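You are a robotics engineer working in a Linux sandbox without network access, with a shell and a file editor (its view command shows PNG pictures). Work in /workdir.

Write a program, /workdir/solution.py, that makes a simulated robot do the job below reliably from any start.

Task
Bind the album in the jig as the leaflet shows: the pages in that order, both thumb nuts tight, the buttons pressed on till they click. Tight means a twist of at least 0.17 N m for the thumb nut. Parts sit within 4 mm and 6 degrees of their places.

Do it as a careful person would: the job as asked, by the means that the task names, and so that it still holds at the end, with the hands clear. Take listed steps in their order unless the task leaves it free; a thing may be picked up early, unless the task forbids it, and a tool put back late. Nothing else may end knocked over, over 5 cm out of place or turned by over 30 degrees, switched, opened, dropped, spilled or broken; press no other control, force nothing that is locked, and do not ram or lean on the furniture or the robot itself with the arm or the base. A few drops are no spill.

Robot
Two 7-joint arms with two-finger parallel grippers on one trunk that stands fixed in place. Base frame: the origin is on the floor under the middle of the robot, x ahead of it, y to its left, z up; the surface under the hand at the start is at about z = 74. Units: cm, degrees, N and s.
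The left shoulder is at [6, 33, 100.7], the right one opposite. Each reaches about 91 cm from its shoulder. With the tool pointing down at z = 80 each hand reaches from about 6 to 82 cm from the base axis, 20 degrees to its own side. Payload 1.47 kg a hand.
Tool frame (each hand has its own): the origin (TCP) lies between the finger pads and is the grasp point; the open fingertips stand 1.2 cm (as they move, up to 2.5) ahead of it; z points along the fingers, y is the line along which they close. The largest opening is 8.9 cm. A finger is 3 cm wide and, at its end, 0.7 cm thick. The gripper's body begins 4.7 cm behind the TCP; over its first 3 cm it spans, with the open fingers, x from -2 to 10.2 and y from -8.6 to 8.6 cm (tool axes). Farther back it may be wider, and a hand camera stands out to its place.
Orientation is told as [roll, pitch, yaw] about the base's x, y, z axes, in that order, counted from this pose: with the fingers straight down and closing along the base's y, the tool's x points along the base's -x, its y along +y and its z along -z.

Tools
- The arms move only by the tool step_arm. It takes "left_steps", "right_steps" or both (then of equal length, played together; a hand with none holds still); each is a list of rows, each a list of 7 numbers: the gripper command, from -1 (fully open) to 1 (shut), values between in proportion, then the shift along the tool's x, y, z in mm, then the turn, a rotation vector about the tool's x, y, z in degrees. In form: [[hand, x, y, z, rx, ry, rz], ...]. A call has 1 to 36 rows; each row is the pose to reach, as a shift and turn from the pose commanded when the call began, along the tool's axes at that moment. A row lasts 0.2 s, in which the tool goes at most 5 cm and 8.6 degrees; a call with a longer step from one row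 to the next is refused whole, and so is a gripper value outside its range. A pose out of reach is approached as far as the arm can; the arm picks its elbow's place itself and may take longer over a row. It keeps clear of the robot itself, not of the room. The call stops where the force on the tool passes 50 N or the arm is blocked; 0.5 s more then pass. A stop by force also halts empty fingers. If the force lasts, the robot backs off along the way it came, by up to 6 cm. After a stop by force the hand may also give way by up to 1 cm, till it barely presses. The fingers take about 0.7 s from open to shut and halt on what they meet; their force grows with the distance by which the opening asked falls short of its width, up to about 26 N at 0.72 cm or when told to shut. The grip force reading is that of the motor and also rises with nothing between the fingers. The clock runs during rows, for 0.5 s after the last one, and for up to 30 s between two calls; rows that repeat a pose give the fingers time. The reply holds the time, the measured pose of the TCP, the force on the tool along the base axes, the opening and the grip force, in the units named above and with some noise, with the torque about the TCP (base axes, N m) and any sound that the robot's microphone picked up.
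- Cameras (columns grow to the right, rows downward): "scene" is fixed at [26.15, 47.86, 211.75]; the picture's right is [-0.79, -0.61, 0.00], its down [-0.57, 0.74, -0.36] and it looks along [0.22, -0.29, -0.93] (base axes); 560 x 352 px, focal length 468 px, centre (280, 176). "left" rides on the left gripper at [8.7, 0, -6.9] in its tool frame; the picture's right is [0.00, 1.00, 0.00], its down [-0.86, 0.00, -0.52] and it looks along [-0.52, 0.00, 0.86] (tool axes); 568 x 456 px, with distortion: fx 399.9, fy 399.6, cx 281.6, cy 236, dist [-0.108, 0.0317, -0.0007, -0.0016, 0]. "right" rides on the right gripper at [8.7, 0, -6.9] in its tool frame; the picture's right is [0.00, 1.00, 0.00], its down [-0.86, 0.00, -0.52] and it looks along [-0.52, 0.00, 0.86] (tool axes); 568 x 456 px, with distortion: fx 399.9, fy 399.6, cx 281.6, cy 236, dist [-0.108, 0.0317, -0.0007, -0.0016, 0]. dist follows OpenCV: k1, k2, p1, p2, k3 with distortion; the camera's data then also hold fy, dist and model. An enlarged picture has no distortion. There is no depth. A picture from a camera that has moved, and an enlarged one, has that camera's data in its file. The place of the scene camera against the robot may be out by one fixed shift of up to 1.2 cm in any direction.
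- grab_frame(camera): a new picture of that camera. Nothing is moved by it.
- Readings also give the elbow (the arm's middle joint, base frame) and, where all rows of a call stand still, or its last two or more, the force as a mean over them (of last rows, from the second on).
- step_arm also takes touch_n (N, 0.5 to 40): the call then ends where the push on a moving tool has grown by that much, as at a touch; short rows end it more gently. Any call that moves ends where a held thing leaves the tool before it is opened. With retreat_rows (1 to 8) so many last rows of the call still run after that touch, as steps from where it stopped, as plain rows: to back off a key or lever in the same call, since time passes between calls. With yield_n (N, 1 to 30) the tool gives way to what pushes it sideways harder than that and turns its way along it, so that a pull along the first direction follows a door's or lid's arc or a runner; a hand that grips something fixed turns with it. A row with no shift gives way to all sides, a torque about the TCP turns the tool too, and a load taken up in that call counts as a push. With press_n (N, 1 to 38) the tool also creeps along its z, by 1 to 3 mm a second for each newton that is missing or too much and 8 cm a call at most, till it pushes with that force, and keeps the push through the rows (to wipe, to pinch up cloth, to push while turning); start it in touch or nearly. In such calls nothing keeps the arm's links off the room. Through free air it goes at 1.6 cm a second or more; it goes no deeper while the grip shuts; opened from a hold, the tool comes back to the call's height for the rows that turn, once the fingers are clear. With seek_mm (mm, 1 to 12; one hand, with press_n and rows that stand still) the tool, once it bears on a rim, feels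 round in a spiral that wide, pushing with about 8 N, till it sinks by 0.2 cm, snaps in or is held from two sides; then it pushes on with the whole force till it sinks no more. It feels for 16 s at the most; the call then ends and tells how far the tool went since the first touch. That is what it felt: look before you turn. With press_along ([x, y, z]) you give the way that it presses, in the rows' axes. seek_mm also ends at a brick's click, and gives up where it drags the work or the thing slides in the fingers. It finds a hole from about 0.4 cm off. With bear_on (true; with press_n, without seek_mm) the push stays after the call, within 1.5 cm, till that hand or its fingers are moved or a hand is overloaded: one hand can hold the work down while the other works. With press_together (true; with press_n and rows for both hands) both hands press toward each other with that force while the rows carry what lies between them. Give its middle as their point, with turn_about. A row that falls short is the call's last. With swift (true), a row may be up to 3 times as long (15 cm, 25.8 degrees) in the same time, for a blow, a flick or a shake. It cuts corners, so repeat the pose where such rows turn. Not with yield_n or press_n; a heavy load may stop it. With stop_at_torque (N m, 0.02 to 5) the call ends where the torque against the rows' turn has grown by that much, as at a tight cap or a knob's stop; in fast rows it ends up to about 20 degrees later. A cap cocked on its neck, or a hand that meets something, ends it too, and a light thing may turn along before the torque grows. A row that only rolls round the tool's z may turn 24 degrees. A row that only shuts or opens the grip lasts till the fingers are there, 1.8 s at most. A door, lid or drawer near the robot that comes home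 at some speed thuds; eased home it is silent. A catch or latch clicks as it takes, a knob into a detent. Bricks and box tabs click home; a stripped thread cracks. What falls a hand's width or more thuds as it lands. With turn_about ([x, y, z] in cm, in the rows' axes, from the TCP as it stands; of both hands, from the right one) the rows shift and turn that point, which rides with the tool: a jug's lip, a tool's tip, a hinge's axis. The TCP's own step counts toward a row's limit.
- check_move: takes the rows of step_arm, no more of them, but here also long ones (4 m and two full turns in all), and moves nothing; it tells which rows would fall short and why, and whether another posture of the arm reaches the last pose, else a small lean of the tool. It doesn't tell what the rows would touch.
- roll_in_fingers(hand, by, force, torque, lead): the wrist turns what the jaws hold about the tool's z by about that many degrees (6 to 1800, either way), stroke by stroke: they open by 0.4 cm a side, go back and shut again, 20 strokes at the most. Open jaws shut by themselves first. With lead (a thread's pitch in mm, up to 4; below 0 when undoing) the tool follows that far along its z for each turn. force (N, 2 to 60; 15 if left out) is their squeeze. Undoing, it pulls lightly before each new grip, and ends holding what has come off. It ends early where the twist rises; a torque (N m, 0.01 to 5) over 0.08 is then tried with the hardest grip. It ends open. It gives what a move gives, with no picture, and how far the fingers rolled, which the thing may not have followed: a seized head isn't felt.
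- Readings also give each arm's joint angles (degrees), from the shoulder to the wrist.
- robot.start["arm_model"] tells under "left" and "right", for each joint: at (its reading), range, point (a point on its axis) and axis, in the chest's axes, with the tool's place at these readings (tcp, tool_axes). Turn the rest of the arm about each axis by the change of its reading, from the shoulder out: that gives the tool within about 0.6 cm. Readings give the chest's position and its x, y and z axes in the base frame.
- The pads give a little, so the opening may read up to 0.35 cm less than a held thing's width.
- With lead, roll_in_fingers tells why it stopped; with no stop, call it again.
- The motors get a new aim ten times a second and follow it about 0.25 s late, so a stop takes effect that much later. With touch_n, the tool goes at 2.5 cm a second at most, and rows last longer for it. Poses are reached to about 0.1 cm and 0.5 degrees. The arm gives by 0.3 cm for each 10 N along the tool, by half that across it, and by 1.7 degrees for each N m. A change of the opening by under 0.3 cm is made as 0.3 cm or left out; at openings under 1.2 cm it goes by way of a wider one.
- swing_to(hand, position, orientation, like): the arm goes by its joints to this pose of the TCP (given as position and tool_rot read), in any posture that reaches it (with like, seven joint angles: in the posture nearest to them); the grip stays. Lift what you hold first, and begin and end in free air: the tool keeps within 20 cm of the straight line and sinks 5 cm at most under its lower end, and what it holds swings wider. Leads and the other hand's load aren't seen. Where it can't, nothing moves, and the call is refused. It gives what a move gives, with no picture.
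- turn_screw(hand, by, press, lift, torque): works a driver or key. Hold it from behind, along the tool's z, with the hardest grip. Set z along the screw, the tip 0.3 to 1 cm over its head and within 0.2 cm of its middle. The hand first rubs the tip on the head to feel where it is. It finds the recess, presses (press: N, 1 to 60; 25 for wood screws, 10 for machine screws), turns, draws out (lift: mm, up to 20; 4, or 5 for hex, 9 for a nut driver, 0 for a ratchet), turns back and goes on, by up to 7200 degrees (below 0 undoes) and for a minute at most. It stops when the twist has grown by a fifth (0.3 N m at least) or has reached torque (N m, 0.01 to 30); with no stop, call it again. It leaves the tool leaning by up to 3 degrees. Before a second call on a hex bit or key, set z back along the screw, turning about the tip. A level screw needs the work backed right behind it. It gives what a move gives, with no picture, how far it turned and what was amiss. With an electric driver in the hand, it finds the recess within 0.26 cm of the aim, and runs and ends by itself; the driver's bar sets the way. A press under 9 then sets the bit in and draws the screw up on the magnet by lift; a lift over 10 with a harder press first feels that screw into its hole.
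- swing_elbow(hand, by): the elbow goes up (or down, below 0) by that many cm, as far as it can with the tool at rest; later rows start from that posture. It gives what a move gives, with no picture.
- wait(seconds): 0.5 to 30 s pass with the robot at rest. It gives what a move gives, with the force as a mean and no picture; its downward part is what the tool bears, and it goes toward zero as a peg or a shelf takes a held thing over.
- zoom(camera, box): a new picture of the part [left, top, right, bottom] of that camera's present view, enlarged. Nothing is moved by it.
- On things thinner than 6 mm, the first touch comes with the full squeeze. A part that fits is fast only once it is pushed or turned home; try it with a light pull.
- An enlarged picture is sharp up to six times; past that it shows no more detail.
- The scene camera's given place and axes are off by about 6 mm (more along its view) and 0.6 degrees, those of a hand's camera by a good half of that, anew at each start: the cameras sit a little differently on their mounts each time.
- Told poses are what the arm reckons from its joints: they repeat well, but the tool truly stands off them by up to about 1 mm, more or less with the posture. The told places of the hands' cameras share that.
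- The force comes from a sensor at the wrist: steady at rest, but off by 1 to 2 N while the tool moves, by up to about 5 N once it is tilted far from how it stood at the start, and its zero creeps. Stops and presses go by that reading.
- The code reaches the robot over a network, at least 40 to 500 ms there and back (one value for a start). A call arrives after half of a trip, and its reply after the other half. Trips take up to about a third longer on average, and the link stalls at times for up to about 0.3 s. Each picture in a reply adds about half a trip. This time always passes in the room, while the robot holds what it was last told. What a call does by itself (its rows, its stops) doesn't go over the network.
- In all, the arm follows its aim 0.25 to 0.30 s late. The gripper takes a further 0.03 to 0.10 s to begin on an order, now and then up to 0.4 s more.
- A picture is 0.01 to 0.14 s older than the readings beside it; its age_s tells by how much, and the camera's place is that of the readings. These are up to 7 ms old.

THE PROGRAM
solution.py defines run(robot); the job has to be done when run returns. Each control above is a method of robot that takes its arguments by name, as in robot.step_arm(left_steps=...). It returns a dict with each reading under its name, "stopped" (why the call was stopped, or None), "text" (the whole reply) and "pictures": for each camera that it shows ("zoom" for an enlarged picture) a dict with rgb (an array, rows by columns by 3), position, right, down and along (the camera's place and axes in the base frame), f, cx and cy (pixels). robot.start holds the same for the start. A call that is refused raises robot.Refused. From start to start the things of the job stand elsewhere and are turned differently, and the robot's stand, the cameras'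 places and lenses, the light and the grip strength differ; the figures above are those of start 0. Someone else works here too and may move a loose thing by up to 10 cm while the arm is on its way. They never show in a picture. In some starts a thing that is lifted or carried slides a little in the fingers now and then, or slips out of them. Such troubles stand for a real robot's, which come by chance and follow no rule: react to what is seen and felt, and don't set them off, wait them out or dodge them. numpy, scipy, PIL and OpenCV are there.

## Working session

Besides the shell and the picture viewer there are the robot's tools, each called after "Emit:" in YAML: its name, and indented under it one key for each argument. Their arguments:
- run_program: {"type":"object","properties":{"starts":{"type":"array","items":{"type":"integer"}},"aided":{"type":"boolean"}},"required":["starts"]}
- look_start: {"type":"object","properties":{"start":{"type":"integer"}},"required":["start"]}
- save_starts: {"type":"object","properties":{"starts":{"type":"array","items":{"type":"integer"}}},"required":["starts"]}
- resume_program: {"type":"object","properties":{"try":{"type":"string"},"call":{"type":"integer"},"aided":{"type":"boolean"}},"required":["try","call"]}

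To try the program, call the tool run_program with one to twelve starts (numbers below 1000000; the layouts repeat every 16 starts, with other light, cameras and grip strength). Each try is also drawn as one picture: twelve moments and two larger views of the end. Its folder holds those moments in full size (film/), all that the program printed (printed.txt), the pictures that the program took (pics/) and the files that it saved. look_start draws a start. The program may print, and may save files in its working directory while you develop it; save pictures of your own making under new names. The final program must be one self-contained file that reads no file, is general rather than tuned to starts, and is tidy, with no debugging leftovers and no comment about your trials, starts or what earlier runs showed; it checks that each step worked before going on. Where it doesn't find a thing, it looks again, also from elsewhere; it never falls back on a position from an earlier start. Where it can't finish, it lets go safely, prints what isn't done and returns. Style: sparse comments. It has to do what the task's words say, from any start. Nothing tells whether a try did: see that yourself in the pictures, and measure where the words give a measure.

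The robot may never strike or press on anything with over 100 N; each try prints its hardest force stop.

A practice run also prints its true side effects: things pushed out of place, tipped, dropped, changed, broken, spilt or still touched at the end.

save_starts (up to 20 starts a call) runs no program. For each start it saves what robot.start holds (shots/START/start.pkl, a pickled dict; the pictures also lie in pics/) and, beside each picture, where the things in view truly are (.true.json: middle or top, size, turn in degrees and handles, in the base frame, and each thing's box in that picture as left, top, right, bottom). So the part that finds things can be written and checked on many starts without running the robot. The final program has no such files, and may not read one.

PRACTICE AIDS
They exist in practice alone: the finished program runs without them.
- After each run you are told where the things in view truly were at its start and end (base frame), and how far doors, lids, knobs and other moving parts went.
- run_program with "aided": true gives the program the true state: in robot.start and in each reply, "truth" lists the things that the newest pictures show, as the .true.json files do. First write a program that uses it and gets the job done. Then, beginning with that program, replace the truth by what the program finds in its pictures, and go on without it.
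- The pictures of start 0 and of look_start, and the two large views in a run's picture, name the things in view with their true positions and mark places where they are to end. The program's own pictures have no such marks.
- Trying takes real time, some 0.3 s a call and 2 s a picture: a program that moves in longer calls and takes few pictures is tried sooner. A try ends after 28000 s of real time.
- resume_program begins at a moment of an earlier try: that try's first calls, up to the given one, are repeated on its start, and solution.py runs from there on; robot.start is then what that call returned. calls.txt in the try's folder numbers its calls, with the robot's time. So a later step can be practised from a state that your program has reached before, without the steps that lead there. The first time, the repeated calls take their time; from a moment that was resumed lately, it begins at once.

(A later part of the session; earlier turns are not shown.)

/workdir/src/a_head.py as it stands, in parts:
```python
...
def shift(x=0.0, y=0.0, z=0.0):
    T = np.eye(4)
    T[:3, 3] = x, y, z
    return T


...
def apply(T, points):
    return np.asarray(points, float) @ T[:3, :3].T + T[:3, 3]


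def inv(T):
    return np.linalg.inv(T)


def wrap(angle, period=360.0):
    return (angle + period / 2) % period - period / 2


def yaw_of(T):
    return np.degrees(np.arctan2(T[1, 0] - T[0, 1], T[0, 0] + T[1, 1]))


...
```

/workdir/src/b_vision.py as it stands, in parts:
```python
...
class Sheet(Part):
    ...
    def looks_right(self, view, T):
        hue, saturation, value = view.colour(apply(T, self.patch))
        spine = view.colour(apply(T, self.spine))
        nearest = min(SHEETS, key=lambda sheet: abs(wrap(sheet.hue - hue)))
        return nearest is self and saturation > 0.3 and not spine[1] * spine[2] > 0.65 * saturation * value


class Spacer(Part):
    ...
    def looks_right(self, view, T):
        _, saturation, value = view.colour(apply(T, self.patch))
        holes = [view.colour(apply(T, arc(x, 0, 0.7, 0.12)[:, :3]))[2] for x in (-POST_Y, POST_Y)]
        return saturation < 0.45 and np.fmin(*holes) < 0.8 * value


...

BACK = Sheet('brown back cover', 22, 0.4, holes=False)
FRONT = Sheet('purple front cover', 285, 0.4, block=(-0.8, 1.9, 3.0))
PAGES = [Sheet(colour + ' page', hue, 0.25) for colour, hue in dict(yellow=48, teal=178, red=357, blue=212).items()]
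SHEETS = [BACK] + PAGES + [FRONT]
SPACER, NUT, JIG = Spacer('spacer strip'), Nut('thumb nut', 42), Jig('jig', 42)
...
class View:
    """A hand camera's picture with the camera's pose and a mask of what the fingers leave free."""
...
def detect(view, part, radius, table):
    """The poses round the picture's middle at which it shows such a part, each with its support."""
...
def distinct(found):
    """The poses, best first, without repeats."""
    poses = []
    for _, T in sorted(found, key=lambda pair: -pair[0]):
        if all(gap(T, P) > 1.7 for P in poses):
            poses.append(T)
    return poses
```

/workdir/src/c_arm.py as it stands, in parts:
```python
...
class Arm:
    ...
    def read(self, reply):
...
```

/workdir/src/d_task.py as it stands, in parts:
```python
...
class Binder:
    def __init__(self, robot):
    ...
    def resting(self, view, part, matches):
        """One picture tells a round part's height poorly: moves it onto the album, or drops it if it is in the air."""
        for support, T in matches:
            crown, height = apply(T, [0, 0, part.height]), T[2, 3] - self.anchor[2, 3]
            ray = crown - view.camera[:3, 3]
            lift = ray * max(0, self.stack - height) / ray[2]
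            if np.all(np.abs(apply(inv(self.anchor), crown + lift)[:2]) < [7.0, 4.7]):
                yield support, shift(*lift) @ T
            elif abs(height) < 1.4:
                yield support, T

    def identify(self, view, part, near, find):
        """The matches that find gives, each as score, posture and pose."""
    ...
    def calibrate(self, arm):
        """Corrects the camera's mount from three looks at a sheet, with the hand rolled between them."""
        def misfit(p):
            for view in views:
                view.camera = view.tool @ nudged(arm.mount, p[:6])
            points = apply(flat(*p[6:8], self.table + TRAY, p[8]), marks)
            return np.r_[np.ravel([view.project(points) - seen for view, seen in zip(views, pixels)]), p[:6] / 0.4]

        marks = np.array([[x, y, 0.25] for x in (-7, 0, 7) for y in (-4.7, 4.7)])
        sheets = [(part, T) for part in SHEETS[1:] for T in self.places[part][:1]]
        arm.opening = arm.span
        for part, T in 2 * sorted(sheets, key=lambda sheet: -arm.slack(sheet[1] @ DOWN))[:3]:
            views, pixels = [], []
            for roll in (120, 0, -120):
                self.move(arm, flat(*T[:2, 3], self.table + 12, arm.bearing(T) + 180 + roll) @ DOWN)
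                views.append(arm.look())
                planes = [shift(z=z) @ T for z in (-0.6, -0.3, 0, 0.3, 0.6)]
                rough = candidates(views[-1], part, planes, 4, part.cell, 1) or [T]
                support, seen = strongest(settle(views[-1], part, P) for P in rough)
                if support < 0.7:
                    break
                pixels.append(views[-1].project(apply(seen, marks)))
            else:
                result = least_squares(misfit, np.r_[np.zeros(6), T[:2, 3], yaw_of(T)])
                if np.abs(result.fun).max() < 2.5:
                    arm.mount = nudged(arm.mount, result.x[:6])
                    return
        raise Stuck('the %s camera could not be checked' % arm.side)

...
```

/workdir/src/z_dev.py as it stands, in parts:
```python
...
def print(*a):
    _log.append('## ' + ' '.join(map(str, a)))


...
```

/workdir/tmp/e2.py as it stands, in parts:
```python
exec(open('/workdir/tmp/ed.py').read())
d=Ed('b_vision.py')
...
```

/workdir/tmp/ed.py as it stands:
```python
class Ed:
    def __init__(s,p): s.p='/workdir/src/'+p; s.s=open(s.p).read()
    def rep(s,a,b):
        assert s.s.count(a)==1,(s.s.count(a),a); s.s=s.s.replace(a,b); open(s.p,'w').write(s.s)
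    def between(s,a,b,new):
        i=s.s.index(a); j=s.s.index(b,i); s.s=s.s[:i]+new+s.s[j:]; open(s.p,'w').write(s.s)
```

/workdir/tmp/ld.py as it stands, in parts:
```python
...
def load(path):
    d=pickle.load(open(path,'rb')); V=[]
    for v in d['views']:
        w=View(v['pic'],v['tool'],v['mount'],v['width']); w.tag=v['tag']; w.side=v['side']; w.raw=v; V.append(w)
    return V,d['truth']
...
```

```bash
cd /workdir && sed -n 331,700p src/d_task.py
```

```text
                arm.opening = self.opening()
                arm.travel(arm.within_reach(shift(z=3 + higher) @ tool, 0.3), lambda P, z=arm.aim[2, 3]: z - 0.1,
                           **({'touch_n': 8} if self.tries else {}))
            else:
                arm.opening = arm.span
                height = max(7, self.table + 11 - tool[2, 3]) + higher
                self.move(arm, shift(z=height) @ tool @ shift(0 if part.period else -4))
            view, before = arm.look(), self.spot
            found = self.recognise(view, part.proper, before)
            if not found:
                if part.radius < 3 and not low:
                    self.false_alarms.append(before)
                raise Amiss
            self.part, self.spot = found
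            best, better, _ = self.plan_grasp(self.spot)
            turned = low and part.period and np.abs(offset(tool, better)[3:]).max() > 15
            if self.part is not part or best is not arm or gap(self.spot, before) > 1.5 or turned:
                return None
            tool = better
            looks.append((view, self.spot))
        return looks

    def take(self):
        """Grips the part. False if it was hard to get at, so that it sits badly in the fingers."""
        looks = None
        for _ in range(4):
            looks = looks or self.approach()
        if not looks:
            raise Amiss
        arm, part, (view, T), level = self.arm, self.part, looks[1], True
        if not part.period:
            tops = [apply(seen, [0, 0, part.height]) for _, seen in looks]
            T = shift(*(crossing([view.camera[:3, 3] for view, _ in looks], tops) - tops[1])) @ T
            z = min(self.ground(part, T) + np.array(part.levels), key=lambda z: abs(z - T[2, 3]))
            level = tilt_of(T) < 8 and abs(T[2, 3] - z) < 0.3
            if level:
                T = fit(view, part, flat(*T[:2, 3], z, yaw_of(T)), [0.3, 0.3, 0, 0, 0, 0])
        best, tool, T = self.plan_grasp(T)
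        if best is not arm:
            raise Amiss
        if np.abs(offset(arm.aim, tool)[3:]).max() > 3:
            arm.travel(shift(z=arm.aim[2, 3] - tool[2, 3]) @ tool, lambda P: 0, touch_n=8)
        height = arm.sink(tool, 0.0, [0.0])
        if height < min(part.height - part.grip_z - 0.2, 0.65) and self.grip():
            arm.hold = inv(arm.pose) @ T
            arm.hold[1, 3] = 0
            miss = part.grasp() @ arm.hold
            if part.period:
                return tilt_of(miss) < 8 and abs(miss[0, 3]) < 1
            return level and tilt_of(miss) < 2 and abs(miss[0, 3]) < 0.5 and height < 0.25
        self.bumps.append(tool)
        arm.rise(4)
        if part is SPACER and len(self.bumps) >= 3:
            self.drag(T)
        raise Amiss

    def touch_top(self, T):
        """Sets the shut fingertips on the part at T. True if they got there."""
        top = flat(*apply(T, [0, 0, self.part.height]), yaw_of(T)) @ shift(z=fingertip(0)) @ DOWN
        self.arm.set_opening(0.0)
        self.arm.travel(shift(z=2.5) @ top, lambda P: 0, touch_n=8)
        return self.arm.sink(top, -0.4, [0.3, 0.0]) < 0.6

    def drag(self, T):
        """Slides a strip lengthwise, away from the jig, out of a gap that is too narrow for the fingers."""
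        arm, way = self.arm, T[:2, 0] * np.sign(T[:2, 0] @ (T[:2, 3] - self.anchor[:2, 3]))
        if self.touch_top(T):
            arm.play(arm.line(arm.aim, shift(*(5 * way)) @ arm.aim, 0.4), press_n=4)
        arm.rise(4)
        self.bumps = []

    def grip(self):
        """Shuts the fingers on the part, and opens them again if they hold something else or nothing."""
        arm, width = self.arm, self.part.width
        arm.set_opening(width - 0.9)
        if abs(arm.width - width) < 0.3:
            arm.held = arm.width
        else:
            arm.set_opening(width + self.part.play)
        return bool(arm.held)

    def release(self):
        self.spot = self.arm.pose @ self.arm.hold
        self.arm.set_opening(self.part.width + 1.0)
        self.arm.rise(6.5)

    def put_down(self, yaw=180):
        """Lays the part on the free spot, where both arms reach it."""
        tool = self.free_spot(yaw) @ self.part.grasp()
        tool = shift(z=self.table - self.part.lowest(tool @ self.arm.hold)) @ tool
        self.carry(shift(z=2.5) @ tool)
        self.arm.sink(tool, -0.6, [0.3, 0.0], 2.5)
        self.release()
        self.spot = flat(*self.spot[:2, 3], self.table, yaw_of(self.spot) if self.part.radius > 3 else yaw)
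        self.bumps = []

    def tip_over(self, foot, middle):
        """Gives the round part that stands at foot, with its middle this high, a quarter turn.
        The hand leans so far that it grips with a corner of its fingers."""
        def tool(z, pitch):
            return foot @ shift(z=z) @ DOWN @ turn(y=pitch) @ corner

        arm, pitches = self.arm, np.linspace(-14, 72, 12)
        corner = shift(1.65 - 0.94 * middle, 0, 0.15 + 0.35 * middle - fingertip(self.part.width))
        arm.arrive(arm.line(arm.aim, tool(3.5, pitches[0]), 2) + [tool(3.5, pitch) for pitch in pitches])
        arm.sink(tool(middle, pitches[-1]), 0.0, [0.0])
        if not self.grip():
            arm.rise(4)
            raise Amiss
        arm.hold = inv(arm.pose) @ foot
        arm.arrive([tool(3.5, pitch) for pitch in pitches[::-1]])
        arm.sink(tool(0, pitches[0]), DISC / 2, [0.6, 1.1], 2.5)
        arm.set_opening(self.part.width + 1.0)
        arm.rise(3)

    def turn_up(self):
        """Sets a round part down and turns it upright; from its rim it may come to lie upside down instead."""
        yaw = 90 * np.sign(self.arm.shoulder[1])
        self.put_down(yaw)
        if isinstance(self.part, Upturned):
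            self.tip_over(self.spot, DISC / 2)
        self.tip_over(self.spot, self.part.proper.radius)
        self.part = self.part.proper

    # Fitting things

    def over_seat(self, seat):
        """The tool's pose with the held part on this seat."""
        return self.album @ seat @ inv(self.arm.hold)

    def look_at_load(self):
        """Measures how the part sits in the fingers. Gives the view."""
        arm, part, view = self.arm, self.part, self.arm.look()
        freedom = [0.3, 0.1, 0.2, 1 if part.radius > 5 else 0.05, 2, 1] if part.period else [0.3, 0.1, 0.02, 0, 0, 0]
        T = view.tool @ arm.hold
        support, seen = best_fit(view, part, T, freedom, [np.eye(4)], 0.3)
        if support < 0.75 and part.period:
            slides = [pose([x, 0, z, 0, pitch, 0])
                      for x in (0, -0.5, 0.5, -1, 1) for z in (0, -0.3) for pitch in (0, -5, 5, -10, 10)]
            support, seen = best_fit(view, part, T, freedom, slides, 0.3)
        if support < 0.55:
            raise Amiss
        arm.hold = inv(view.tool) @ seen
        if tilt_of(part.grasp() @ arm.hold) > 8 or (not part.period and abs(arm.hold[0, 3]) > 0.17):
            raise Amiss
        return view

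    def find_album(self, view, mark, base, freedom):
        """Measures the album by a mark that has the pose base in it."""
        starts = [shift(x, y) for x in (0, -0.2, 0.2) for y in (0, -0.2, 0.2)]
        support, T = best_fit(view, mark, self.anchor @ base, freedom, starts, 0.02)
        if support < 0.45:
            self.adrift = True
            raise Amiss
        self.album = T @ inv(base)

    def find_posts(self, view, foot):
        sides = (np.sign(self.seats[0][1, 3]),) if self.part is NUT else (-1, 1)
        self.find_album(view, Posts(foot, sides), np.eye(4), [0.3, 0.3, 0.03, 0, 0, len(sides) - 1])

    def peek(self, seat, height, back, out=0.0):
        """Holds the part beside its seat, where one picture shows both. Gives it with the part masked out."""
        self.carry(self.album @ shift(-out, 0, height) @ seat @ inv(self.arm.hold) @ shift(-back))
        view = self.look_at_load()
        T = view.tool @ self.arm.hold
        view.hide(apply(T, self.part.edges(view.eye(T))[:, :3]), 4)
        return view

    def on_seat(self, T, across, height):
        seat, period = self.album @ self.seats[0], self.part.period
        miss, turned = offset(seat, T), period and max(tilt_of(T), abs(wrap(yaw_of(T) - yaw_of(seat), period)))
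        return np.hypot(*miss[:2]) < across and abs(miss[2]) < height and turned < (1.5 if self.part is BACK else 4)

    def seated(self, T):
        return self.on_seat(T, 0.35, 0.25 if self.part is BACK else 0.5)

    def check(self, seat):
        """Lets go and looks whether the part sits where it belongs."""
        self.release()
        part, view = self.part, self.arm.look()
        freedom = [0.5, 0.5, 0.3, 2, 2, 2] if part.period else [0.3, 0.3, 0.03, 0, 0, 0]
        support, self.spot = best_fit(view, part, self.album @ seat, freedom, [np.eye(4)], 0.3)
        if support < 0.55 or not self.seated(self.spot):
            raise Amiss

    def lay_back(self, seat):
        self.find_album(self.peek(seat, 4.5, 0.2), JIG, shift(z=-JIG_PLATE), [0.3, 0.3, 0.03, 0, 0, 1])
        self.arm.hover(self.over_seat(seat), 1.1)
        self.arm.sink(self.over_seat(seat), -0.2, [0.5, 0.0], 4)
        self.check(seat)

    def pass_tips(self, seat, back, out=0.0):
        """Brings the part's holes over the posts and a little way down them."""
        arm, tips = self.arm, POST_TOP - self.stack
        for _ in range(3):
            self.find_posts(self.peek(seat, tips + 1.5, back, out), self.stack)
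            arm.hover(self.over_seat(seat), tips + 0.5)
            if arm.sink(self.over_seat(seat), tips - 0.9, [tips, tips - 0.5 * (self.part is NUT)]) < tips - 0.28:
                return
            arm.rise(1)
        raise Amiss

    def thread(self, seat):
        arm, part = self.arm, self.part
        self.pass_tips(seat, *((3.5, 3.0) if part is SPACER else (7.8 - part.grip_x + POST_X,)))
        for attempt in range(6):
            if attempt or part is not SPACER:
                view = self.look_at_load()
                holes = apply(inv(self.album) @ arm.pose @ arm.hold, [0 if part is SPACER else POST_X, 0, 0])[2]
                if holes > POST_TOP - 0.25:
                    raise Amiss
                if holes + part.thickness < POST_TOP - 0.3:
                    self.find_posts(view, holes + part.thickness)
            if arm.sink(self.over_seat(seat), -0.2, [POST_TOP - THREAD - self.stack, 0.0]) < 0.2:
                break
            arm.rise(0.3)
        self.check(seat)

    def wind(self, T):
        """Turns the nut till it is tight, with the tool ending at T. The hand lags behind and is lowered again."""
        arm = self.arm
        for _ in range(6):
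            if arm.roll(1800):
                return True
            arm.set_opening(NUT.width + 1.2)
            arm.sink(flat(*T[:3, 3], yaw_of(arm.aim @ DOWN)) @ DOWN, 0.2, [0.2])
        return False

    def screw_on(self, seat):
        if not self.on_seat(self.arm.pose @ self.arm.hold, 0.4, 1.0):
            self.pass_tips(seat, 5.0)
        tight = self.wind(self.over_seat(seat))
        self.check(seat)
        if not tight:
            self.tighten(self.seats)

    def snug(self):
        """Tightens both nuts once more: drawing one down eases the other."""
        for part, seats in leaflet():
            if part is NUT:
                self.tighten(seats)

    def tighten(self, seats):
        for _ in range(3):
            arm = max(self.arms, key=lambda arm: (bool(seats_in_reach(arm, self.anchor, NUT, seats)), arm is self.arm))
            T = self.album @ handiest(arm, self.anchor, NUT, seats)
            arm.opening = NUT.width + 1.2
            self.move(arm, shift(z=4) @ T @ NUT.grasp())
            support, seen = best_fit(arm.look(), NUT, T, [0.3, 0.3, 0.03, 0, 0, 0], [np.eye(4)])
            tool = (seen if support > 0.55 else T) @ NUT.grasp()
            tight = arm.sink(tool, 0.1, [0.1]) < 0.4 and self.wind(tool)
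            arm.set_opening(NUT.width + 1.2)
            arm.rise(6.5)
            if tight:
                return
        raise Stuck('a thumb nut could not be tightened')

    def press_held(self, T):
        """Presses the button on at T, or else where it sinks deeper round T. True once it has clicked."""
        arm, lowest = self.arm, np.inf
        for at in ((0, 0), (-0.2, 0), (0.2, 0), (0.1, 0.17), (-0.1, -0.17), (-0.1, 0.17), (0.1, -0.17), (0, 0)):
            arm.hover(T @ shift(*at), 0.8)
            height = arm.sink(T @ shift(*at), -0.4, [0.4, 0.1, -0.2])
            if height < lowest - 0.14 and arm.press(20):
                return True
            lowest, self.jolted = min(lowest, height), True
        return False

    def press_on(self, seat):
        arm, cover = self.arm, shift(z=self.stack - FRONT.thickness)
        self.find_album(self.peek(seat, 2.5, 4), FRONT, cover, [0.3, 0.3, 0.1, 1, 1, 1])
        if self.press_held(self.over_seat(seat)):
            return self.release()
        self.check(seat)
        clicked = self.touch_top(self.spot) and arm.press(26)
        arm.rise(6.5)
        if not clicked:
            raise Amiss

    def fit_part(self):
        neat = self.take()
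        arm, part = self.arm, self.part
        if not (part is NUT and self.on_seat(arm.pose @ arm.hold, 0.4, 1.0)):
            arm.rise(1.5)
            if part is not part.proper:
                self.turn_up()
                raise Amiss
            if not (neat and seats_in_reach(arm, self.anchor, part, self.seats)):
                raise Amiss
        way = {BACK: self.lay_back, NUT: self.screw_on}.get(part, self.press_on if part in BUTTONS else self.thread)
        way(handiest(arm, self.anchor, part, self.seats))

    def install(self, part, seats):
        """Tries until the part is on one of its seats."""
        self.begin(part, seats)
        for self.tries in range(14):
            try:
                if self.arm.held:
                    self.put_down()
                    if self.adrift:
                        self.find_jig()
                else:
                    self.part, self.spot = self.search(part, self.spot)
                if not (part.period and self.seated(self.spot)):
                    self.fit_part()
            except Slipped:
                print('The %s slipped out of the fingers and is taken anew.' % part.name)
                self.spot = self.arm.pose @ self.arm.hold
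            except (Amiss, Blocked, self.robot.Refused):
                continue
            else:
                if part is BACK:
                    self.anchor = self.album = flat(*self.spot[:2, 3], self.anchor[2, 3], yaw_of(self.spot))
                self.fitted.append((part, self.anchor @ seats[0]))
                return
        raise Stuck('the %s could not be fitted' % part.name)

    def clear_off(self):
        if self.arm is not None:
            with suppress(Slipped, Blocked, self.robot.Refused):
                if self.arm.held:
                    self.put_down()
            with suppress(Slipped, Blocked, self.robot.Refused):
                if self.arm.held:
                    self.arm.sink(self.arm.aim, self.table + 2 - self.arm.aim[2, 3], [])
                    self.release()
                self.park(self.arm)


def run(robot):
    binder, steps = Binder(robot), leaflet()
    try:
        binder.prepare()
        for part, seats in steps:
            if part is BUTTONS[0]:
                binder.snug()
            binder.install(part, seats)
        if binder.jolted:
            binder.snug()
    except Exception as reason:
        print('Stopped: %s. Not fitted: %s.' % (reason, ', '.join(part.name for part, _ in steps[len(binder.fitted):])))
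    binder.clear_off()
```

```bash
cd /workdir && cat tmp/t47.py; echo ------; cat tmp/t48.py; echo -----; cat tmp/par.sh; echo ----; cat tmp/t31.py; echo ----; cat tmp/t40.py; echo ----; cat tmp/t36.py; nproc
```

```text
exec(open('tmp/ld.py').read())
import re
def calib(V,table,mount):
    marks = np.array([[x, y, 0.25] for x in (-7, 0, 7) for y in (-4.7, 4.7)])
    tr=[t for t in V[0].raw['truth'] if 'page' in t['name'] or 'front' in t['name']]
    t=min(tr,key=lambda t:np.hypot(*(np.array(t['centre'][:2])-V[0].tool[:2,3]))); part=[s for s in SHEETS if s.name.split()[0]==t['name'].split()[0]][0]
    T=flat(*t['centre'][:2],table+TRAY,t['yaw']); pixels=[]; info=[]
    for v in V:
        planes=[shift(z=z)@T for z in (-0.6,-0.3,0,0.3,0.6)]
        rough=candidates(v,part,planes,4,part.cell,1) or [T]
        s,seen=strongest(settle(v,part,P) for P in rough); pixels.append(v.project(apply(seen,marks))); info.append((round(s,2),np.round(offset(T,seen),2).tolist())); v.seen=seen
    def misfit(p):
        for view in V: view.camera=view.tool@nudged(mount,p[:6])
        points=apply(flat(*p[6:8],table+TRAY,p[8]),marks)
        return np.r_[np.ravel([view.project(points)-seen for view,seen in zip(V,pixels)]),p[:6]/0.4]
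    r=least_squares(misfit,np.r_[np.zeros(6),T[:2,3],yaw_of(T)])
    return part,info,r,T
if __name__=='__main__':
    V,_=load('runs/036_start165/data.pkl')
    for i in (3,7,10,13,16,19,22):
        part,info,r,T=calib(V[i:i+3],73.98,V[i].raw['mount'])
        print(i,part.name,info); print('    p',np.round(r.x[:6],2),'dT',np.round(r.x[6:]-[*T[:2,3],yaw_of(T)],2),'max px %.2f rms %.2f prior %.2f'%(np.abs(r.fun[:-6]).max(),r.fun[:-6].std(),np.abs(r.fun[-6:]).max()))
------
exec(open('tmp/ld.py').read())
V,_=load('runs/036_start162/data.pkl')
for i in (81,82,85,88,91,94,97):
    v=V[i]; s,T=sight(v,FRONT,flat(64.95,-34.45,74.55,-92.3),73.95)
    n=(v.sample(v.free,v.project(apply(T,FRONT.spine)))>0).sum()
    print(i,round(s,2),v.colour(apply(T,FRONT.patch)).round(2),v.colour(apply(T,FRONT.spine)).round(2),n,FRONT.looks_right(v,T))
-----
#!/bin/sh
cd /workdir; export OMP_NUM_THREADS=1 OPENBLAS_NUM_THREADS=1
python3 $1 0 2 $2 $3 > tmp/o1.txt 2>&1 & python3 $1 1 2 $2 $3 > tmp/o2.txt 2>&1; wait; cat tmp/o1.txt tmp/o2.txt
----
# recognise() with all postures on stored close views of round parts, against the truth
import sys
exec(open('tmp/ld.py').read()); exec(open('src/c_arm.py').read()); exec(open('src/d_task.py').read())
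def anchor_of(run):
    l=[l for l in open(f"runs/{run}/log.txt") if l.startswith("## < find_jig")][-1]; v=[float(x) for x in re.findall(r"-?[0-9.]+",l[13:])]; return flat(*v[:4])
def binder(table,run,part,tries=1):
    b=Binder.__new__(Binder); b.table=table; b.places={p:[] for p in [JIG,SPACER,NUT]+SHEETS+BUTTONS}; b.fitted=[]; b.tries=tries; b.lost=True; b.false_alarms=[]; b.part=part; b.stack=5.3; b.anchor=anchor_of(run); return b
P={p.name.split()[0]:p for p in BUTTONS+[NUT]}
def truthof(v,kind):
    c=[t for t in v['truth'] or [] if t['name'].startswith(kind)]
    return c and min(c,key=lambda t:np.hypot(*(np.array(t['centre'][:2])-v['tool'][:2,3])))
if __name__=='__main__':
    D=pickle.load(open('tmp/nuts.pkl','rb')); rng=np.random.default_rng(0); n=bad=0; t0=time.time()
    for d in D[int(sys.argv[1])::int(sys.argv[2])]:
        part=P[d['kind']]; v=d['v']; t=truthof(v,d['kind'])
        if not t: continue
        C=np.array(t['centre'])
        if np.hypot(*(C[:2]-v['tool'][:2,3]))>6: continue
        view=View(v['pic'],v['tool'],v['mount'],v['width']); b=binder(d["table"],d["run"],part)
        T=flat(*(C[:2]+rng.uniform(-.3,.3,2)),C[2]-part.height/2+rng.uniform(-.2,.2))
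        r=b.recognise(view,part,T); n+=1
        if r: e=apply(r[1],[0,0,r[0].height*.55])-C
        if not r or r[0] is not part or np.hypot(*e[:2])>.3:
            bad+=1; print(d['run'],d['i'],d['kind'],'tilt',t['tilt'],t['size'],'->',r and (type(r[0]).__name__,round(view.support(*r),2),np.round(e,2).tolist(),round(tilt_of(r[1]))), 'own %.2f'%sight(view,part,T,d['table'])[0])
    print(n,bad,time.time()-t0)
----
import sys
exec(open('tmp/t31.py').read().split("if __name__")[0])
D=pickle.load(open('tmp/fallen.pkl','rb'))+pickle.load(open('tmp/fallen2.pkl','rb')); rng=np.random.default_rng(0)
for d in D[int(sys.argv[1])::int(sys.argv[2])]:
    t=d['t']; part=P[t['name'].split()[0]]; v=d['v']; C=np.array(t['centre'])
    view=View(v['pic'],v['tool'],v['mount'],v['width']); b=binder(d['table'],d['run'],part)
    px=view.project(C)
    if not(10<px[0]<558 and 10<px[1]<446) or np.hypot(*(C[:2]-v['tool'][:2,3]))>12: continue
    want='OnEdge' if 60<t['tilt']<120 else 'Upturned' if t['tilt']>120 else type(part).__name__
    b.places[part]=[shift(*o['centre']) for o in v['truth'] if o['name']==t['name'] and o is not t and o['centre']!=t['centre']]
    T=flat(*(C[:2]+rng.uniform(-.3,.3,2)),C[2]-0.6); t0=time.time(); seen={}
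    ident=b.identify
    def spy(view,part,near,find):
        def f(w,p):
            m=find(w,p); seen[type(p).__name__[:2]]=[round(float(s),2) for s,Q in sorted(m,key=lambda m:-m[0]) if gap(Q,shift(*C))<1.5][:1]; return m
        return ident(view,part,near,f)
    b.identify=spy; b.part=[p for p in part.postures if type(p).__name__==want][0] if not v["tag"].startswith("over") else part
    if v['tag'].startswith('overlook'):
        b.overlook=lambda *a:view
        class Done(Exception): pass
        SURVEY=WIDER=[]
        try: r=b.search(part,shift(*(C[:2]+rng.uniform(-3,3,2)),74))
        except (Stuck,Amiss): r=None
    else: r=b.recognise(view,part,T)
    want='OnEdge' if 60<t['tilt']<120 else 'Upturned' if t['tilt']>120 else type(part).__name__
    e=r and apply(r[1],[0,0,r[0].height*.5])-C
    ok=bool(r) and type(r[0]).__name__==want and np.hypot(*e[:2])<.4
    if not ok: print('ok ' if ok else 'BAD',d['run'][4:],d['i'],v['tag'][:4],t['name'][:5],t['tilt'],'->',r and (type(r[0]).__name__,np.round(e,1).tolist(),round(tilt_of(r[1])),round(yaw_of(r[1]))),seen,'%.0fs'%(time.time()-t0))
----
import sys
exec(open('tmp/t31.py').read().split("if __name__")[0])
def rebuild(run,st):
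    class R: start=pickle.load(open('shots/%d/start.pkl'%(int(run.split('start')[1].split('_')[0])%16),'rb'))
    b=Binder(R); b.table,b.album,b.anchor=st['table'],np.array(st['album']),np.array(st.get('anchor',st['album']))
    b.arm=b.arms[st['side']=='right']
    b.fitted=[(s[0],np.array(T)) for s,T in zip(leaflet(),st['fitted'])]
    b.places={p:[np.array(T) for T in st['places'][p.name]] for p in [JIG,SPACER,NUT]+SHEETS+BUTTONS}
    return b
def states(run):
    return [eval(l[l.index('{'):]) for l in open(f'runs/{run}/log.txt') if l.startswith('## STATE')]
if __name__=='__main__':
  runs=sorted(glob.glob('runs/022_*')+glob.glob('runs/021_*')+glob.glob('runs/019_*'))
  for run in [r[5:] for r in runs][int(sys.argv[1])::2]:
    out=[]; tmax=0
    for st in states(run):
        try: b=rebuild(run,st)
        except Exception as e: out.append(repr(e)); break
        part,seats=leaflet()[st['step']]; b.begin(part,seats)
        if not b.places[part]: out.append('%d:none'%st['step']); continue
        T=b.places[part].pop(0); t0=time.time()
        arm,tool,tw=b.plan_grasp(T,0.5); c=b.clash(tool,b.obstacles()); m=offset(np.eye(4),inv(tw@part.grasp())@tool); tmax=max(tmax,time.time()-t0)
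        if c>0 or np.abs(m).max()>0.5 or not seats_in_reach(arm,b.anchor,part,seats): out.append('%d%s %s clash %.2f %s tilt %.0f'%(st['step'],part.name[:4],arm.side[0],c,np.round(m,1).tolist(),tilt_of(T)))
    print(run,'%.1fs'%tmax,*out,sep=' | ')
2
```

```bash
cd /workdir && cat tmp/ld.py; echo ----; cat tmp/t49.py; echo ----; cat tmp/t50.py; grep -n "\.hue\|hue" src/*.py
```

```text
import sys,pickle,glob,time
exec(open('src/a_head.py').read()); exec(open('src/b_vision.py').read())
def load(path):
    d=pickle.load(open(path,'rb')); V=[]
    for v in d['views']:
        w=View(v['pic'],v['tool'],v['mount'],v['width']); w.tag=v['tag']; w.side=v['side']; w.raw=v; V.append(w)
    return V,d['truth']
def overlay(view,items,scale=2,crop=None):
    im=cv2.resize(view.rgb.astype(np.uint8)[:,:,::-1],None,fx=scale,fy=scale,interpolation=cv2.INTER_CUBIC)
    allp=[]
    for part,T in items:
        px=view.project(apply(T,part.edges(view.eye(T))[:,:3])); ok=view.sample(view.free,px)>0
        for p in (px[ok]+.5)*scale-.5: cv2.circle(im,(int(p[0]*16),int(p[1]*16)),14,(255,0,255),-1,cv2.LINE_AA,4)
        allp.append(px[ok])
    if crop:
        c=(np.vstack(allp).mean(0)*scale).astype(int); im=cv2.getRectSubPix(im,crop,(float(c[0]),float(c[1])))
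    return im
def tile(ims,cols,path):
    H=max(i.shape[0] for i in ims);W=max(i.shape[1] for i in ims); rows=(len(ims)+cols-1)//cols
    M=np.zeros((rows*H,cols*W,3),np.uint8)
    for k,i in enumerate(ims): M[k//cols*H:k//cols*H+i.shape[0],k%cols*W:k%cols*W+i.shape[1]]=i
    cv2.imwrite(path,M)
----
exec(open('tmp/ld.py').read())
P={p.name:p for p in SHEETS+BUTTONS+[SPACER,NUT,JIG]}; out=[]
def rgb(v,pts):
    px=v.project(pts); ok=v.sample(v.free,px)>0
    return np.median(v.sample(v.rgb,px)[ok],0) if ok.any() else np.full(3,np.nan)
for path in sorted(glob.glob('runs/0[123]*/data.pkl'))[int(sys.argv[1])::2]:
    try: D=pickle.load(open(path,'rb'))['views']
    except Exception: continue
    for i,d in enumerate(D):
        if not isinstance(d.get('fits'),dict) or not d['tag'].startswith(('approach','find_jig')): continue
        v=None
        for n,f in d['fits'].items():
            if n not in P or f.get('posture') in('Upturned','OnEdge'): continue
            v=v or View(d['pic'],d['tool'],d['mount'],d['width']); p=P[n]; T=f['T']
            if p is JIG: pts=[[x*sx,y*sy,1.45] for x,y in((5.8,5.35),(6.6,5.35),(7.65,4.6),(7.65,3.6)) for sx in(-1,1) for sy in(-1,1)]
            else: pts=p.patch if p.radius>3 else arc(0,0,p.height,0.55,pitch=0.08)[:,:3]
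            fing=np.median(v.rgb[2:-2,2:-2][v.free[2:-2,2:-2]==0],0)
            out.append((path[5:-9],d['side'],i,n,rgb(v,apply(T,pts)),fing,rgb(v,apply(T,p.spine)) if p in SHEETS else None,d['width']))
pickle.dump(out,open('tmp/col%s.pkl'%sys.argv[1],'wb')); print(len(out))
----
import pickle,numpy as np,cv2
O=pickle.load(open('tmp/col0.pkl','rb'))+pickle.load(open('tmp/col1.pkl','rb'))
hsv=lambda c:cv2.cvtColor(np.float32(c).reshape(1,-1,3)/255,cv2.COLOR_RGB2HSV)[0]
print(len({(o[0].split('start')[1]) for o in O}),'starts')
keys={}
for o in O: keys.setdefault(o[:2],[]).append(o[5])
F=np.array([o[5] for o in O]); print('finger rgb',np.percentile(F,[1,50,99],axis=0).round(0).tolist(),'chroma',np.percentile(F/F.mean(1,keepdims=True),[1,50,99],axis=0).round(2).tolist())
for n in sorted({o[3] for o in O}):
    S=[o for o in O if o[3]==n and np.isfinite(o[4]).all()]; c=np.array([o[4] for o in S]); f=np.array([o[5] for o in S])
    for name,k in (('raw',c),('view',c*f.mean(1,keepdims=True)/f)):
        h=hsv(k); m=np.degrees(np.angle(np.exp(1j*np.radians(h[:,0])).mean()))%360; hh=(h[:,0]-m+180)%360-180+m
        print('%-20s %4d %-5s hue'%(n,len(S),name),np.percentile(hh,[0,1,50,99,100]).round(0),'sat',np.percentile(h[:,1],[0,1,50,99,100]).round(2))
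src/b_vision.py:57:    def __init__(self, name, hue=None):
src/b_vision.py:58:        self.name, self.hue = name, hue
src/b_vision.py:81:    def __init__(self, name, hue, thickness, block=(1.8, 2.1, 3.3), holes=True):
src/b_vision.py:82:        super().__init__(name, hue)
src/b_vision.py:100:        hue, saturation, value = view.colour(apply(T, self.patch))
src/b_vision.py:102:        nearest = min(SHEETS, key=lambda sheet: abs(wrap(sheet.hue - hue)))
src/b_vision.py:133:    def __init__(self, name, hue):
src/b_vision.py:134:        super().__init__(name, hue)
src/b_vision.py:154:    def coloured(self, hue, saturation, value):
src/b_vision.py:155:        return abs(wrap(hue - self.hue)) < 28 and max(saturation, value - 0.2) > 0.55
src/b_vision.py:174:    def coloured(self, hue, saturation, _):
src/b_vision.py:175:        if self.hue == 22:  # orange is close to wood, and paler under a sheen
src/b_vision.py:176:            return 11 < hue < 33 and saturation > (0.6 if hue > 24 else 0.35)
src/b_vision.py:177:        return abs(wrap(hue - self.hue)) < 28 and saturation > 0.15
src/b_vision.py:245:        hue, saturation, _ = view.colour(apply(T, corners))
src/b_vision.py:246:        return abs(wrap(hue - self.hue)) < 25 and saturation > 0.35
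src/b_vision.py:268:PAGES = [Sheet(colour + ' page', hue, 0.25) for colour, hue in dict(yellow=48, teal=178, red=357, blue=212).items()]
src/b_vision.py:271:BUTTONS = [Button(colour + ' button', hue) for colour, hue in dict(orange=22, green=112, pink=342).items()]
src/b_vision.py:277:    """A colour change with its hue part doubled, so that shadows count for less."""
```

```bash
cd /workdir && python3 tmp/t50.py; cat > tmp/t51.py <<'EOF'
import pickle,numpy as np,cv2
O=pickle.load(open('tmp/col0.pkl','rb'))+pickle.load(open('tmp/col1.pkl','rb'))
hsv=lambda c:cv2.cvtColor(np.float32(c).reshape(1,-1,3)/255,cv2.COLOR_RGB2HSV)[0]
for n in sorted({o[3] for o in O if o[6] is not None}):
    S=[o for o in O if o[3]==n and np.isfinite(o[4]).all() and np.isfinite(o[6]).all()]
    h=hsv([o[4] for o in S]); s=hsv([o[6] for o in S])
    old=s[:,1]*s[:,2]/(h[:,1]*h[:,2]); new=old*np.cos(np.radians(s[:,0]-h[:,0]))
    print('%-20s'%n,len(S),'old',np.percentile(old,[50,99,100]).round(2),'new',np.percentile(new,[50,99,100]).round(2))
EOF
python3 tmp/t51.py
```

```text
68 starts
finger rgb [[24.0, 23.0, 18.0], [39.0, 35.0, 28.0], [62.0, 54.0, 44.0]] chroma [[0.95, 0.94, 0.69], [1.14, 1.02, 0.83], [1.33, 1.12, 0.98]]
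blue page             209 raw   hue [211. 211. 215. 217. 217.] sat [0.51 0.53 0.66 0.71 0.73]
blue page             209 view  hue [215. 216. 218. 222. 222.] sat [0.59 0.62 0.73 0.78 0.79]
brown back cover      180 raw   hue [23. 24. 27. 31. 32.] sat [0.5  0.52 0.62 0.7  0.72]
brown back cover      180 view  hue [22. 22. 28. 33. 37.] sat [0.35 0.36 0.46 0.54 0.56]
green button          184 raw   hue [ 96.  99. 107. 114. 115.] sat [0.38 0.46 0.6  0.69 0.7 ]
green button          184 view  hue [105. 108. 121. 137. 138.] sat [0.33 0.4  0.53 0.59 0.6 ]
jig                   108 raw   hue [37. 38. 41. 47. 54.] sat [0.55 0.72 0.76 0.82 0.82]
jig                   108 view  hue [39. 40. 45. 51. 60.] sat [0.46 0.66 0.7  0.76 0.76]
orange button         282 raw   hue [18. 20. 24. 26. 26.] sat [0.46 0.63 0.85 0.92 0.94]
orange button         282 view  hue [-4. 17. 25. 29. 29.] sat [0.29 0.53 0.8  0.88 0.9 ]
pink button           169 raw   hue [341. 344. 354. 361. 362.] sat [0.28 0.36 0.44 0.51 0.54]
pink button           169 view  hue [296. 297. 324. 347. 349.] sat [0.25 0.32 0.37 0.52 0.54]
purple front cover    198 raw   hue [271. 272. 298. 319. 321.] sat [0.36 0.37 0.42 0.48 0.51]
purple front cover    198 view  hue [257. 259. 265. 279. 279.] sat [0.41 0.43 0.52 0.59 0.6 ]
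red page              203 raw   hue [2. 2. 4. 6. 6.] sat [0.69 0.69 0.76 0.81 0.82]
red page              203 view  hue [353. 355. 359. 362. 363.] sat [0.57 0.57 0.65 0.74 0.76]
spacer strip          966 raw   hue [28. 30. 38. 55. 62.] sat [0.12 0.12 0.25 0.35 0.37]
spacer strip          966 view  hue [ 32.  36. 208. 382. 389.] sat [0.   0.01 0.11 0.29 0.38]
teal page             182 raw   hue [168. 168. 175. 181. 182.] sat [0.61 0.62 0.68 0.73 0.74]
teal page             182 view  hue [183. 184. 190. 196. 196.] sat [0.63 0.66 0.75 0.8  0.83]
thumb nut             640 raw   hue [33. 35. 41. 54. 61.] sat [0.17 0.54 0.8  0.9  0.94]
thumb nut             640 view  hue [ 30.  33.  43.  68. 151.] sat [0.06 0.38 0.74 0.86 0.92]
yellow page           238 raw   hue [38. 39. 44. 48. 48.] sat [0.78 0.79 0.86 0.92 0.93]
yellow page           238 view  hue [44. 44. 50. 58. 63.] sat [0.73 0.74 0.8  0.87 0.88]
blue page            209 old [0.18 0.45 0.51] new [-0.17 -0.06 -0.05]
brown back cover     180 old [0.22 0.32 0.37] new [0.22 0.32 0.37]
purple front cover   198 old [0.39 0.63 0.64] new [0.01 0.27 0.29]
red page             203 old [0.11 0.16 0.18] new [0.1  0.15 0.16]
teal page            181 old [0.18 0.34 0.44] new [-0.16 -0.07 -0.07]
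yellow page          238 old [0.09 0.14 0.19] new [0.08 0.14 0.18]
```

```bash
cd /workdir && cat > tmp/e1.py <<'EOF'
exec(open('/workdir/tmp/ed.py').read())
b=Ed('b_vision.py')
b.rep('''    def __init__(self, name, hue, thickness, block=(1.8, 2.1, 3.3), holes=True):
        super().__init__(name, hue)
        self.thickness, self.block, self.holes = thickness, block, holes
''','''    def __init__(self, name, hues, thickness, block=(1.8, 2.1, 3.3), holes=True):
        super().__init__(name, np.mean(hues))
        self.spread, self.thickness, self.block, self.holes = np.ptp(hues) / 2, thickness, block, holes
''')
b.rep('''        spine = view.colour(apply(T, self.spine))
        nearest = min(SHEETS, key=lambda sheet: abs(wrap(sheet.hue - hue)))
        return nearest is self and saturation > 0.3 and not spine[1] * spine[2] > 0.65 * saturation * value
''','''        spine = view.colour(apply(T, self.spine))
        wrong_end = spine[1] * spine[2] * np.cos(np.radians(spine[0] - hue)) > 0.65 * saturation * value
        return abs(wrap(hue - self.hue)) < self.spread and saturation > 0.28 and not wrong_end
''')
b.rep('''return saturation < 0.45 and np.fmin''','''return saturation < 0.5 and np.fmin''')
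b.rep('''BACK = Sheet('brown back cover', 22, 0.4, holes=False)
FRONT = Sheet('purple front cover', 285, 0.4, block=(-0.8, 1.9, 3.0))
PAGES = [Sheet(colour + ' page', hue, 0.25) for colour, hue in dict(yellow=48, teal=178, red=357, blue=212).items()]
''','''BACK = Sheet('brown back cover', (13, 35), 0.4, holes=False)
FRONT = Sheet('purple front cover', (240, 342), 0.4, block=(-0.8, 1.9, 3.0))
PAGES = [Sheet(colour + ' page', hues, 0.25)
         for colour, hues in dict(yellow=(35, 75), teal=(145, 195), red=(-18, 13), blue=(195, 240)).items()]
''')
d=Ed('d_task.py')
d.rep('''                planes = [shift(z=z) @ T for z in (-0.6, -0.3, 0, 0.3, 0.6)]
''','''                planes = [shift(z=z) @ T for z in np.linspace(-1.2, 1.2, 9)]
''')
d.rep('''if np.abs(result.fun).max() < 2.5:''','''if np.abs(result.fun[:-6]).max() < 2.5:''')
d.rep('''            crown, height = apply(T, [0, 0, part.height]), T[2, 3] - self.anchor[2, 3]
            ray = crown - view.camera[:3, 3]
            lift = ray * max(0, self.stack - height) / ray[2]
            if np.all(np.abs(apply(inv(self.anchor), crown + lift)[:2]) < [7.0, 4.7]):
                yield support, shift(*lift) @ T
            elif abs(height) < 1.4:
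                yield support, T
''','''            crown, height = apply(T, [0, 0, part.height]), T[2, 3] - self.anchor[2, 3]
            ray = crown - view.camera[:3, 3]
            lift = ray * max(0, self.stack - height) / ray[2]
            lifted, lying = np.abs(apply(inv(self.anchor), [crown + lift, crown])[:, :2])
            if np.all(lifted < [7.0, 4.7]):
                yield support, shift(*lift) @ T
            elif abs(height) < 1.4 and np.any(lying > [8.3, 6.0]):
                yield support, T
''')
EOF
python3 tmp/e1.py && sed -i 's/planes=\[shift(z=z)@T for z in (-0.6,-0.3,0,0.3,0.6)\]/planes=[shift(z=z)@T for z in np.linspace(-1.2,1.2,9)]/' tmp/t47.py && (time python3 tmp/t47.py) 2>&1 && python3 tmp/t48.py
```

```text
3 teal page [(0.94, [-0.23, 0.24, 0.24, -0.04, -0.33, 0.03]), (0.95, [0.17, 0.11, 0.25, -0.44, 0.3, 0.01]), (0.94, [-0.14, -0.18, 0.25, -0.09, 0.13, -0.04])]
    p [-0.26  0.06  0.24  0.13  0.05 -0.01] dT [-0.06  0.05 -0.01] max px 0.62 rms 0.17 prior 0.66
7 yellow page [(0.95, [0.54, -0.02, -1.06, -0.1, 0.1, -0.53]), (0.95, [-0.26, -0.44, -1.04, -0.14, 0.23, -0.61]), (0.94, [-0.23, 0.44, -1.03, -0.1, -0.08, -0.66])]
    p [ 0.31 -0.38 -1.03  0.03 -0.01  0.06] dT [ 0.02 -0.01 -0.65] max px 0.40 rms 0.18 prior 2.57
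10 purple front cover [(0.93, [0.47, -0.1, -1.05, -0.09, -0.17, -0.52]), (0.93, [-0.29, -0.46, -1.04, 0.03, 0.08, -0.52]), (0.91, [-0.21, 0.47, -1.05, -0.31, -0.2, -0.64])]
    p [ 0.34 -0.38 -1.04  0.01 -0.02  0.05] dT [-0.01 -0.03 -0.59] max px 0.91 rms 0.42 prior 2.60
13 blue page [(0.95, [0.5, -0.11, -1.04, -0.25, -0.07, -0.53]), (0.95, [-0.27, -0.47, -1.01, -0.08, 0.18, -0.58]), (0.94, [-0.21, 0.41, -1.03, -0.17, -0.25, -0.61])]
    p [ 0.3  -0.39 -1.02 -0.01  0.03  0.05] dT [-0.   -0.06 -0.61] max px 0.53 rms 0.22 prior 2.55
16 yellow page [(0.94, [0.54, -0.01, -1.05, -0.05, 0.08, -0.52]), (0.95, [-0.23, -0.43, -1.05, -0.1, 0.22, -0.61]), (0.94, [-0.2, 0.44, -1.05, -0.08, -0.07, -0.7])]
    p [ 0.31 -0.38 -1.04  0.03 -0.01  0.06] dT [ 0.04 -0.01 -0.66] max px 0.34 rms 0.16 prior 2.59
19 purple front cover [(0.93, [0.5, 0.06, -1.06, -0.0, -0.23, -0.48]), (0.93, [-0.3, -0.45, -1.05, 0.05, 0.08, -0.64]), (0.91, [-0.19, 0.45, -1.05, -0.36, -0.26, -0.59])]
    p [ 0.33 -0.37 -1.02  0.07 -0.12  0.07] dT [ 0.01  0.02 -0.6 ] max px 1.21 rms 0.72 prior 2.55
22 blue page [(0.95, [0.5, -0.08, -1.03, -0.16, -0.05, -0.57]), (0.95, [-0.3, -0.47, -1.05, -0.09, 0.24, -0.5]), (0.94, [-0.2, 0.42, -1.03, -0.21, -0.31, -0.63])]
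    p [ 0.31 -0.39 -1.02 -0.01 -0.    0.05] dT [ 0.   -0.05 -0.6 ] max px 0.53 rms 0.21 prior 2.56

real	0m35.984s
user	0m35.259s
sys	0m0.860s
81 0.94 [3.1959e+02 4.8000e-01 2.7000e-01] [23.76  0.43  0.18] 27 True
82 0.94 [3.2667e+02 4.8000e-01 2.3000e-01] [23.61  0.43  0.18] 27 True
85 0.95 [3.2416e+02 4.7000e-01 2.7000e-01] [24.04  0.42  0.19] 27 True
88 0.94 [3.2139e+02 4.6000e-01 3.0000e-01] [24.2   0.42  0.21] 27 True
91 0.94 [3.2715e+02 4.7000e-01 2.5000e-01] [24.41  0.42  0.2 ] 27 True
94 0.92 [3.2469e+02 4.7000e-01 3.1000e-01] [25.05  0.41  0.23] 27 True
97 0.94 [3.2042e+02 4.5000e-01 3.0000e-01] [24.48  0.42  0.21] 27 True
```

```bash
cd /workdir && cat > tmp/t52.py <<'EOF'
import sys
exec(open('tmp/ld.py').read())
runs=sorted(glob.glob('runs/036_*/data.pkl')+glob.glob('runs/033_*/data.pkl'))
for path in runs[int(sys.argv[1])::2]:
    D=pickle.load(open(path,'rb'))['views'][:3]
    if not D or not D[0]['tag'].startswith('overlook'): continue
    V=[View(d['pic'],d['tool'],d['mount'],d['width']) for d in D]
    truth={}
    for d in D:
        for t in d['truth'] or []: truth[(t['name'],tuple(np.round(t['centre'],0)))]=t
    out=[]
    for part in SHEETS+[SPACER]:
        P=distinct([m for v in V for m in detect(v,part,24,74.0)])
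        tr=[t for t in truth.values() if t['name'].split()[0]==part.name.split()[0] or (part is BACK and 'back' in t['name'])]
        bad=0
        for T in P:
            if not tr: bad+=1; continue
            t=min(tr,key=lambda t:np.hypot(*(np.array(t['centre'][:2])-T[:2,3])))
            if np.hypot(*(np.array(t['centre'][:2])-T[:2,3]))>1.5 or (part is not SPACER and abs(wrap(t['yaw']-yaw_of(T)))>5): bad+=1
        out.append('%s %d%s'%(part.name[:3],len(P),'!BAD%d'%bad if bad else ''))
    print(path[5:-9],*out,sep=' | ',flush=True)
EOF
time tmp/par.sh tmp/t52.py
```

```text
033_start112 | bro 1 | yel 1 | tea 1 | red 1 | blu 1 | pur 1 | spa 5
033_start114 | bro 1 | yel 1 | tea 1 | red 1 | blu 1 | pur 1 | spa 4
033_start116 | bro 1 | yel 1 | tea 1 | red 1 | blu 1 | pur 1 | spa 5
033_start118 | bro 1 | yel 1 | tea 1 | red 1 | blu 1 | pur 1 | spa 5
033_start120 | bro 1 | yel 1 | tea 1 | red 1 | blu 1 | pur 1 | spa 5
033_start122 | bro 1 | yel 1 | tea 1 | red 1 | blu 1 | pur 1 | spa 4
036_start112 | bro 1 | yel 1 | tea 1 | red 1 | blu 1 | pur 1 | spa 5
036_start115 | bro 1 | yel 1 | tea 1 | red 1 | blu 1 | pur 1 | spa 5
036_start122 | bro 1 | yel 1 | tea 1 | red 1 | blu 1 | pur 1 | spa 5
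036_start162 | bro 1 | yel 1 | tea 1 | red 1 | blu 1 | pur 1 | spa 4
036_start166 | bro 1 | yel 1 | tea 1 | red 1 | blu 1 | pur 1 | spa 5
036_start171 | bro 1 | yel 1 | tea 0 | red 1 | blu 1 | pur 1 | spa 5
033_start113 | bro 1 | yel 1 | tea 1 | red 1 | blu 1 | pur 1 | spa 5
033_start115 | bro 1 | yel 1 | tea 1 | red 1 | blu 1 | pur 1 | spa 5
033_start117 | bro 1 | yel 1 | tea 1 | red 1 | blu 1 | pur 1 | spa 5
033_start119 | bro 1 | yel 1 | tea 1 | red 1 | blu 1 | pur 1 | spa 5
033_start121 | bro 1 | yel 1 | tea 1 | red 1 | blu 1 | pur 1 | spa 5
033_start123 | bro 1 | yel 1 | tea 1 | red 1 | blu 1 | pur 1 | spa 5
036_start114 | bro 1 | yel 1 | tea 1 | red 1 | blu 1 | pur 1 | spa 4
036_start118 | bro 1 | yel 1 | tea 1 | red 1 | blu 1 | pur 1 | spa 5
036_start160 | bro 1 | yel 1 | tea 0 | red 1 | blu 1 | pur 1 | spa 5
036_start165 | bro 1 | yel 1 | tea 1 | red 1 | blu 1 | pur 1 | spa 4
036_start170 | bro 1 | yel 1 | tea 1 | red 1 | blu 1 | pur 1 | spa 4
036_start174 | bro 1 | yel 1 | tea 1 | red 1 | blu 1 | pur 1 | spa 5
real	6m26.152s
user	11m59.472s
sys	0m40.785s
```

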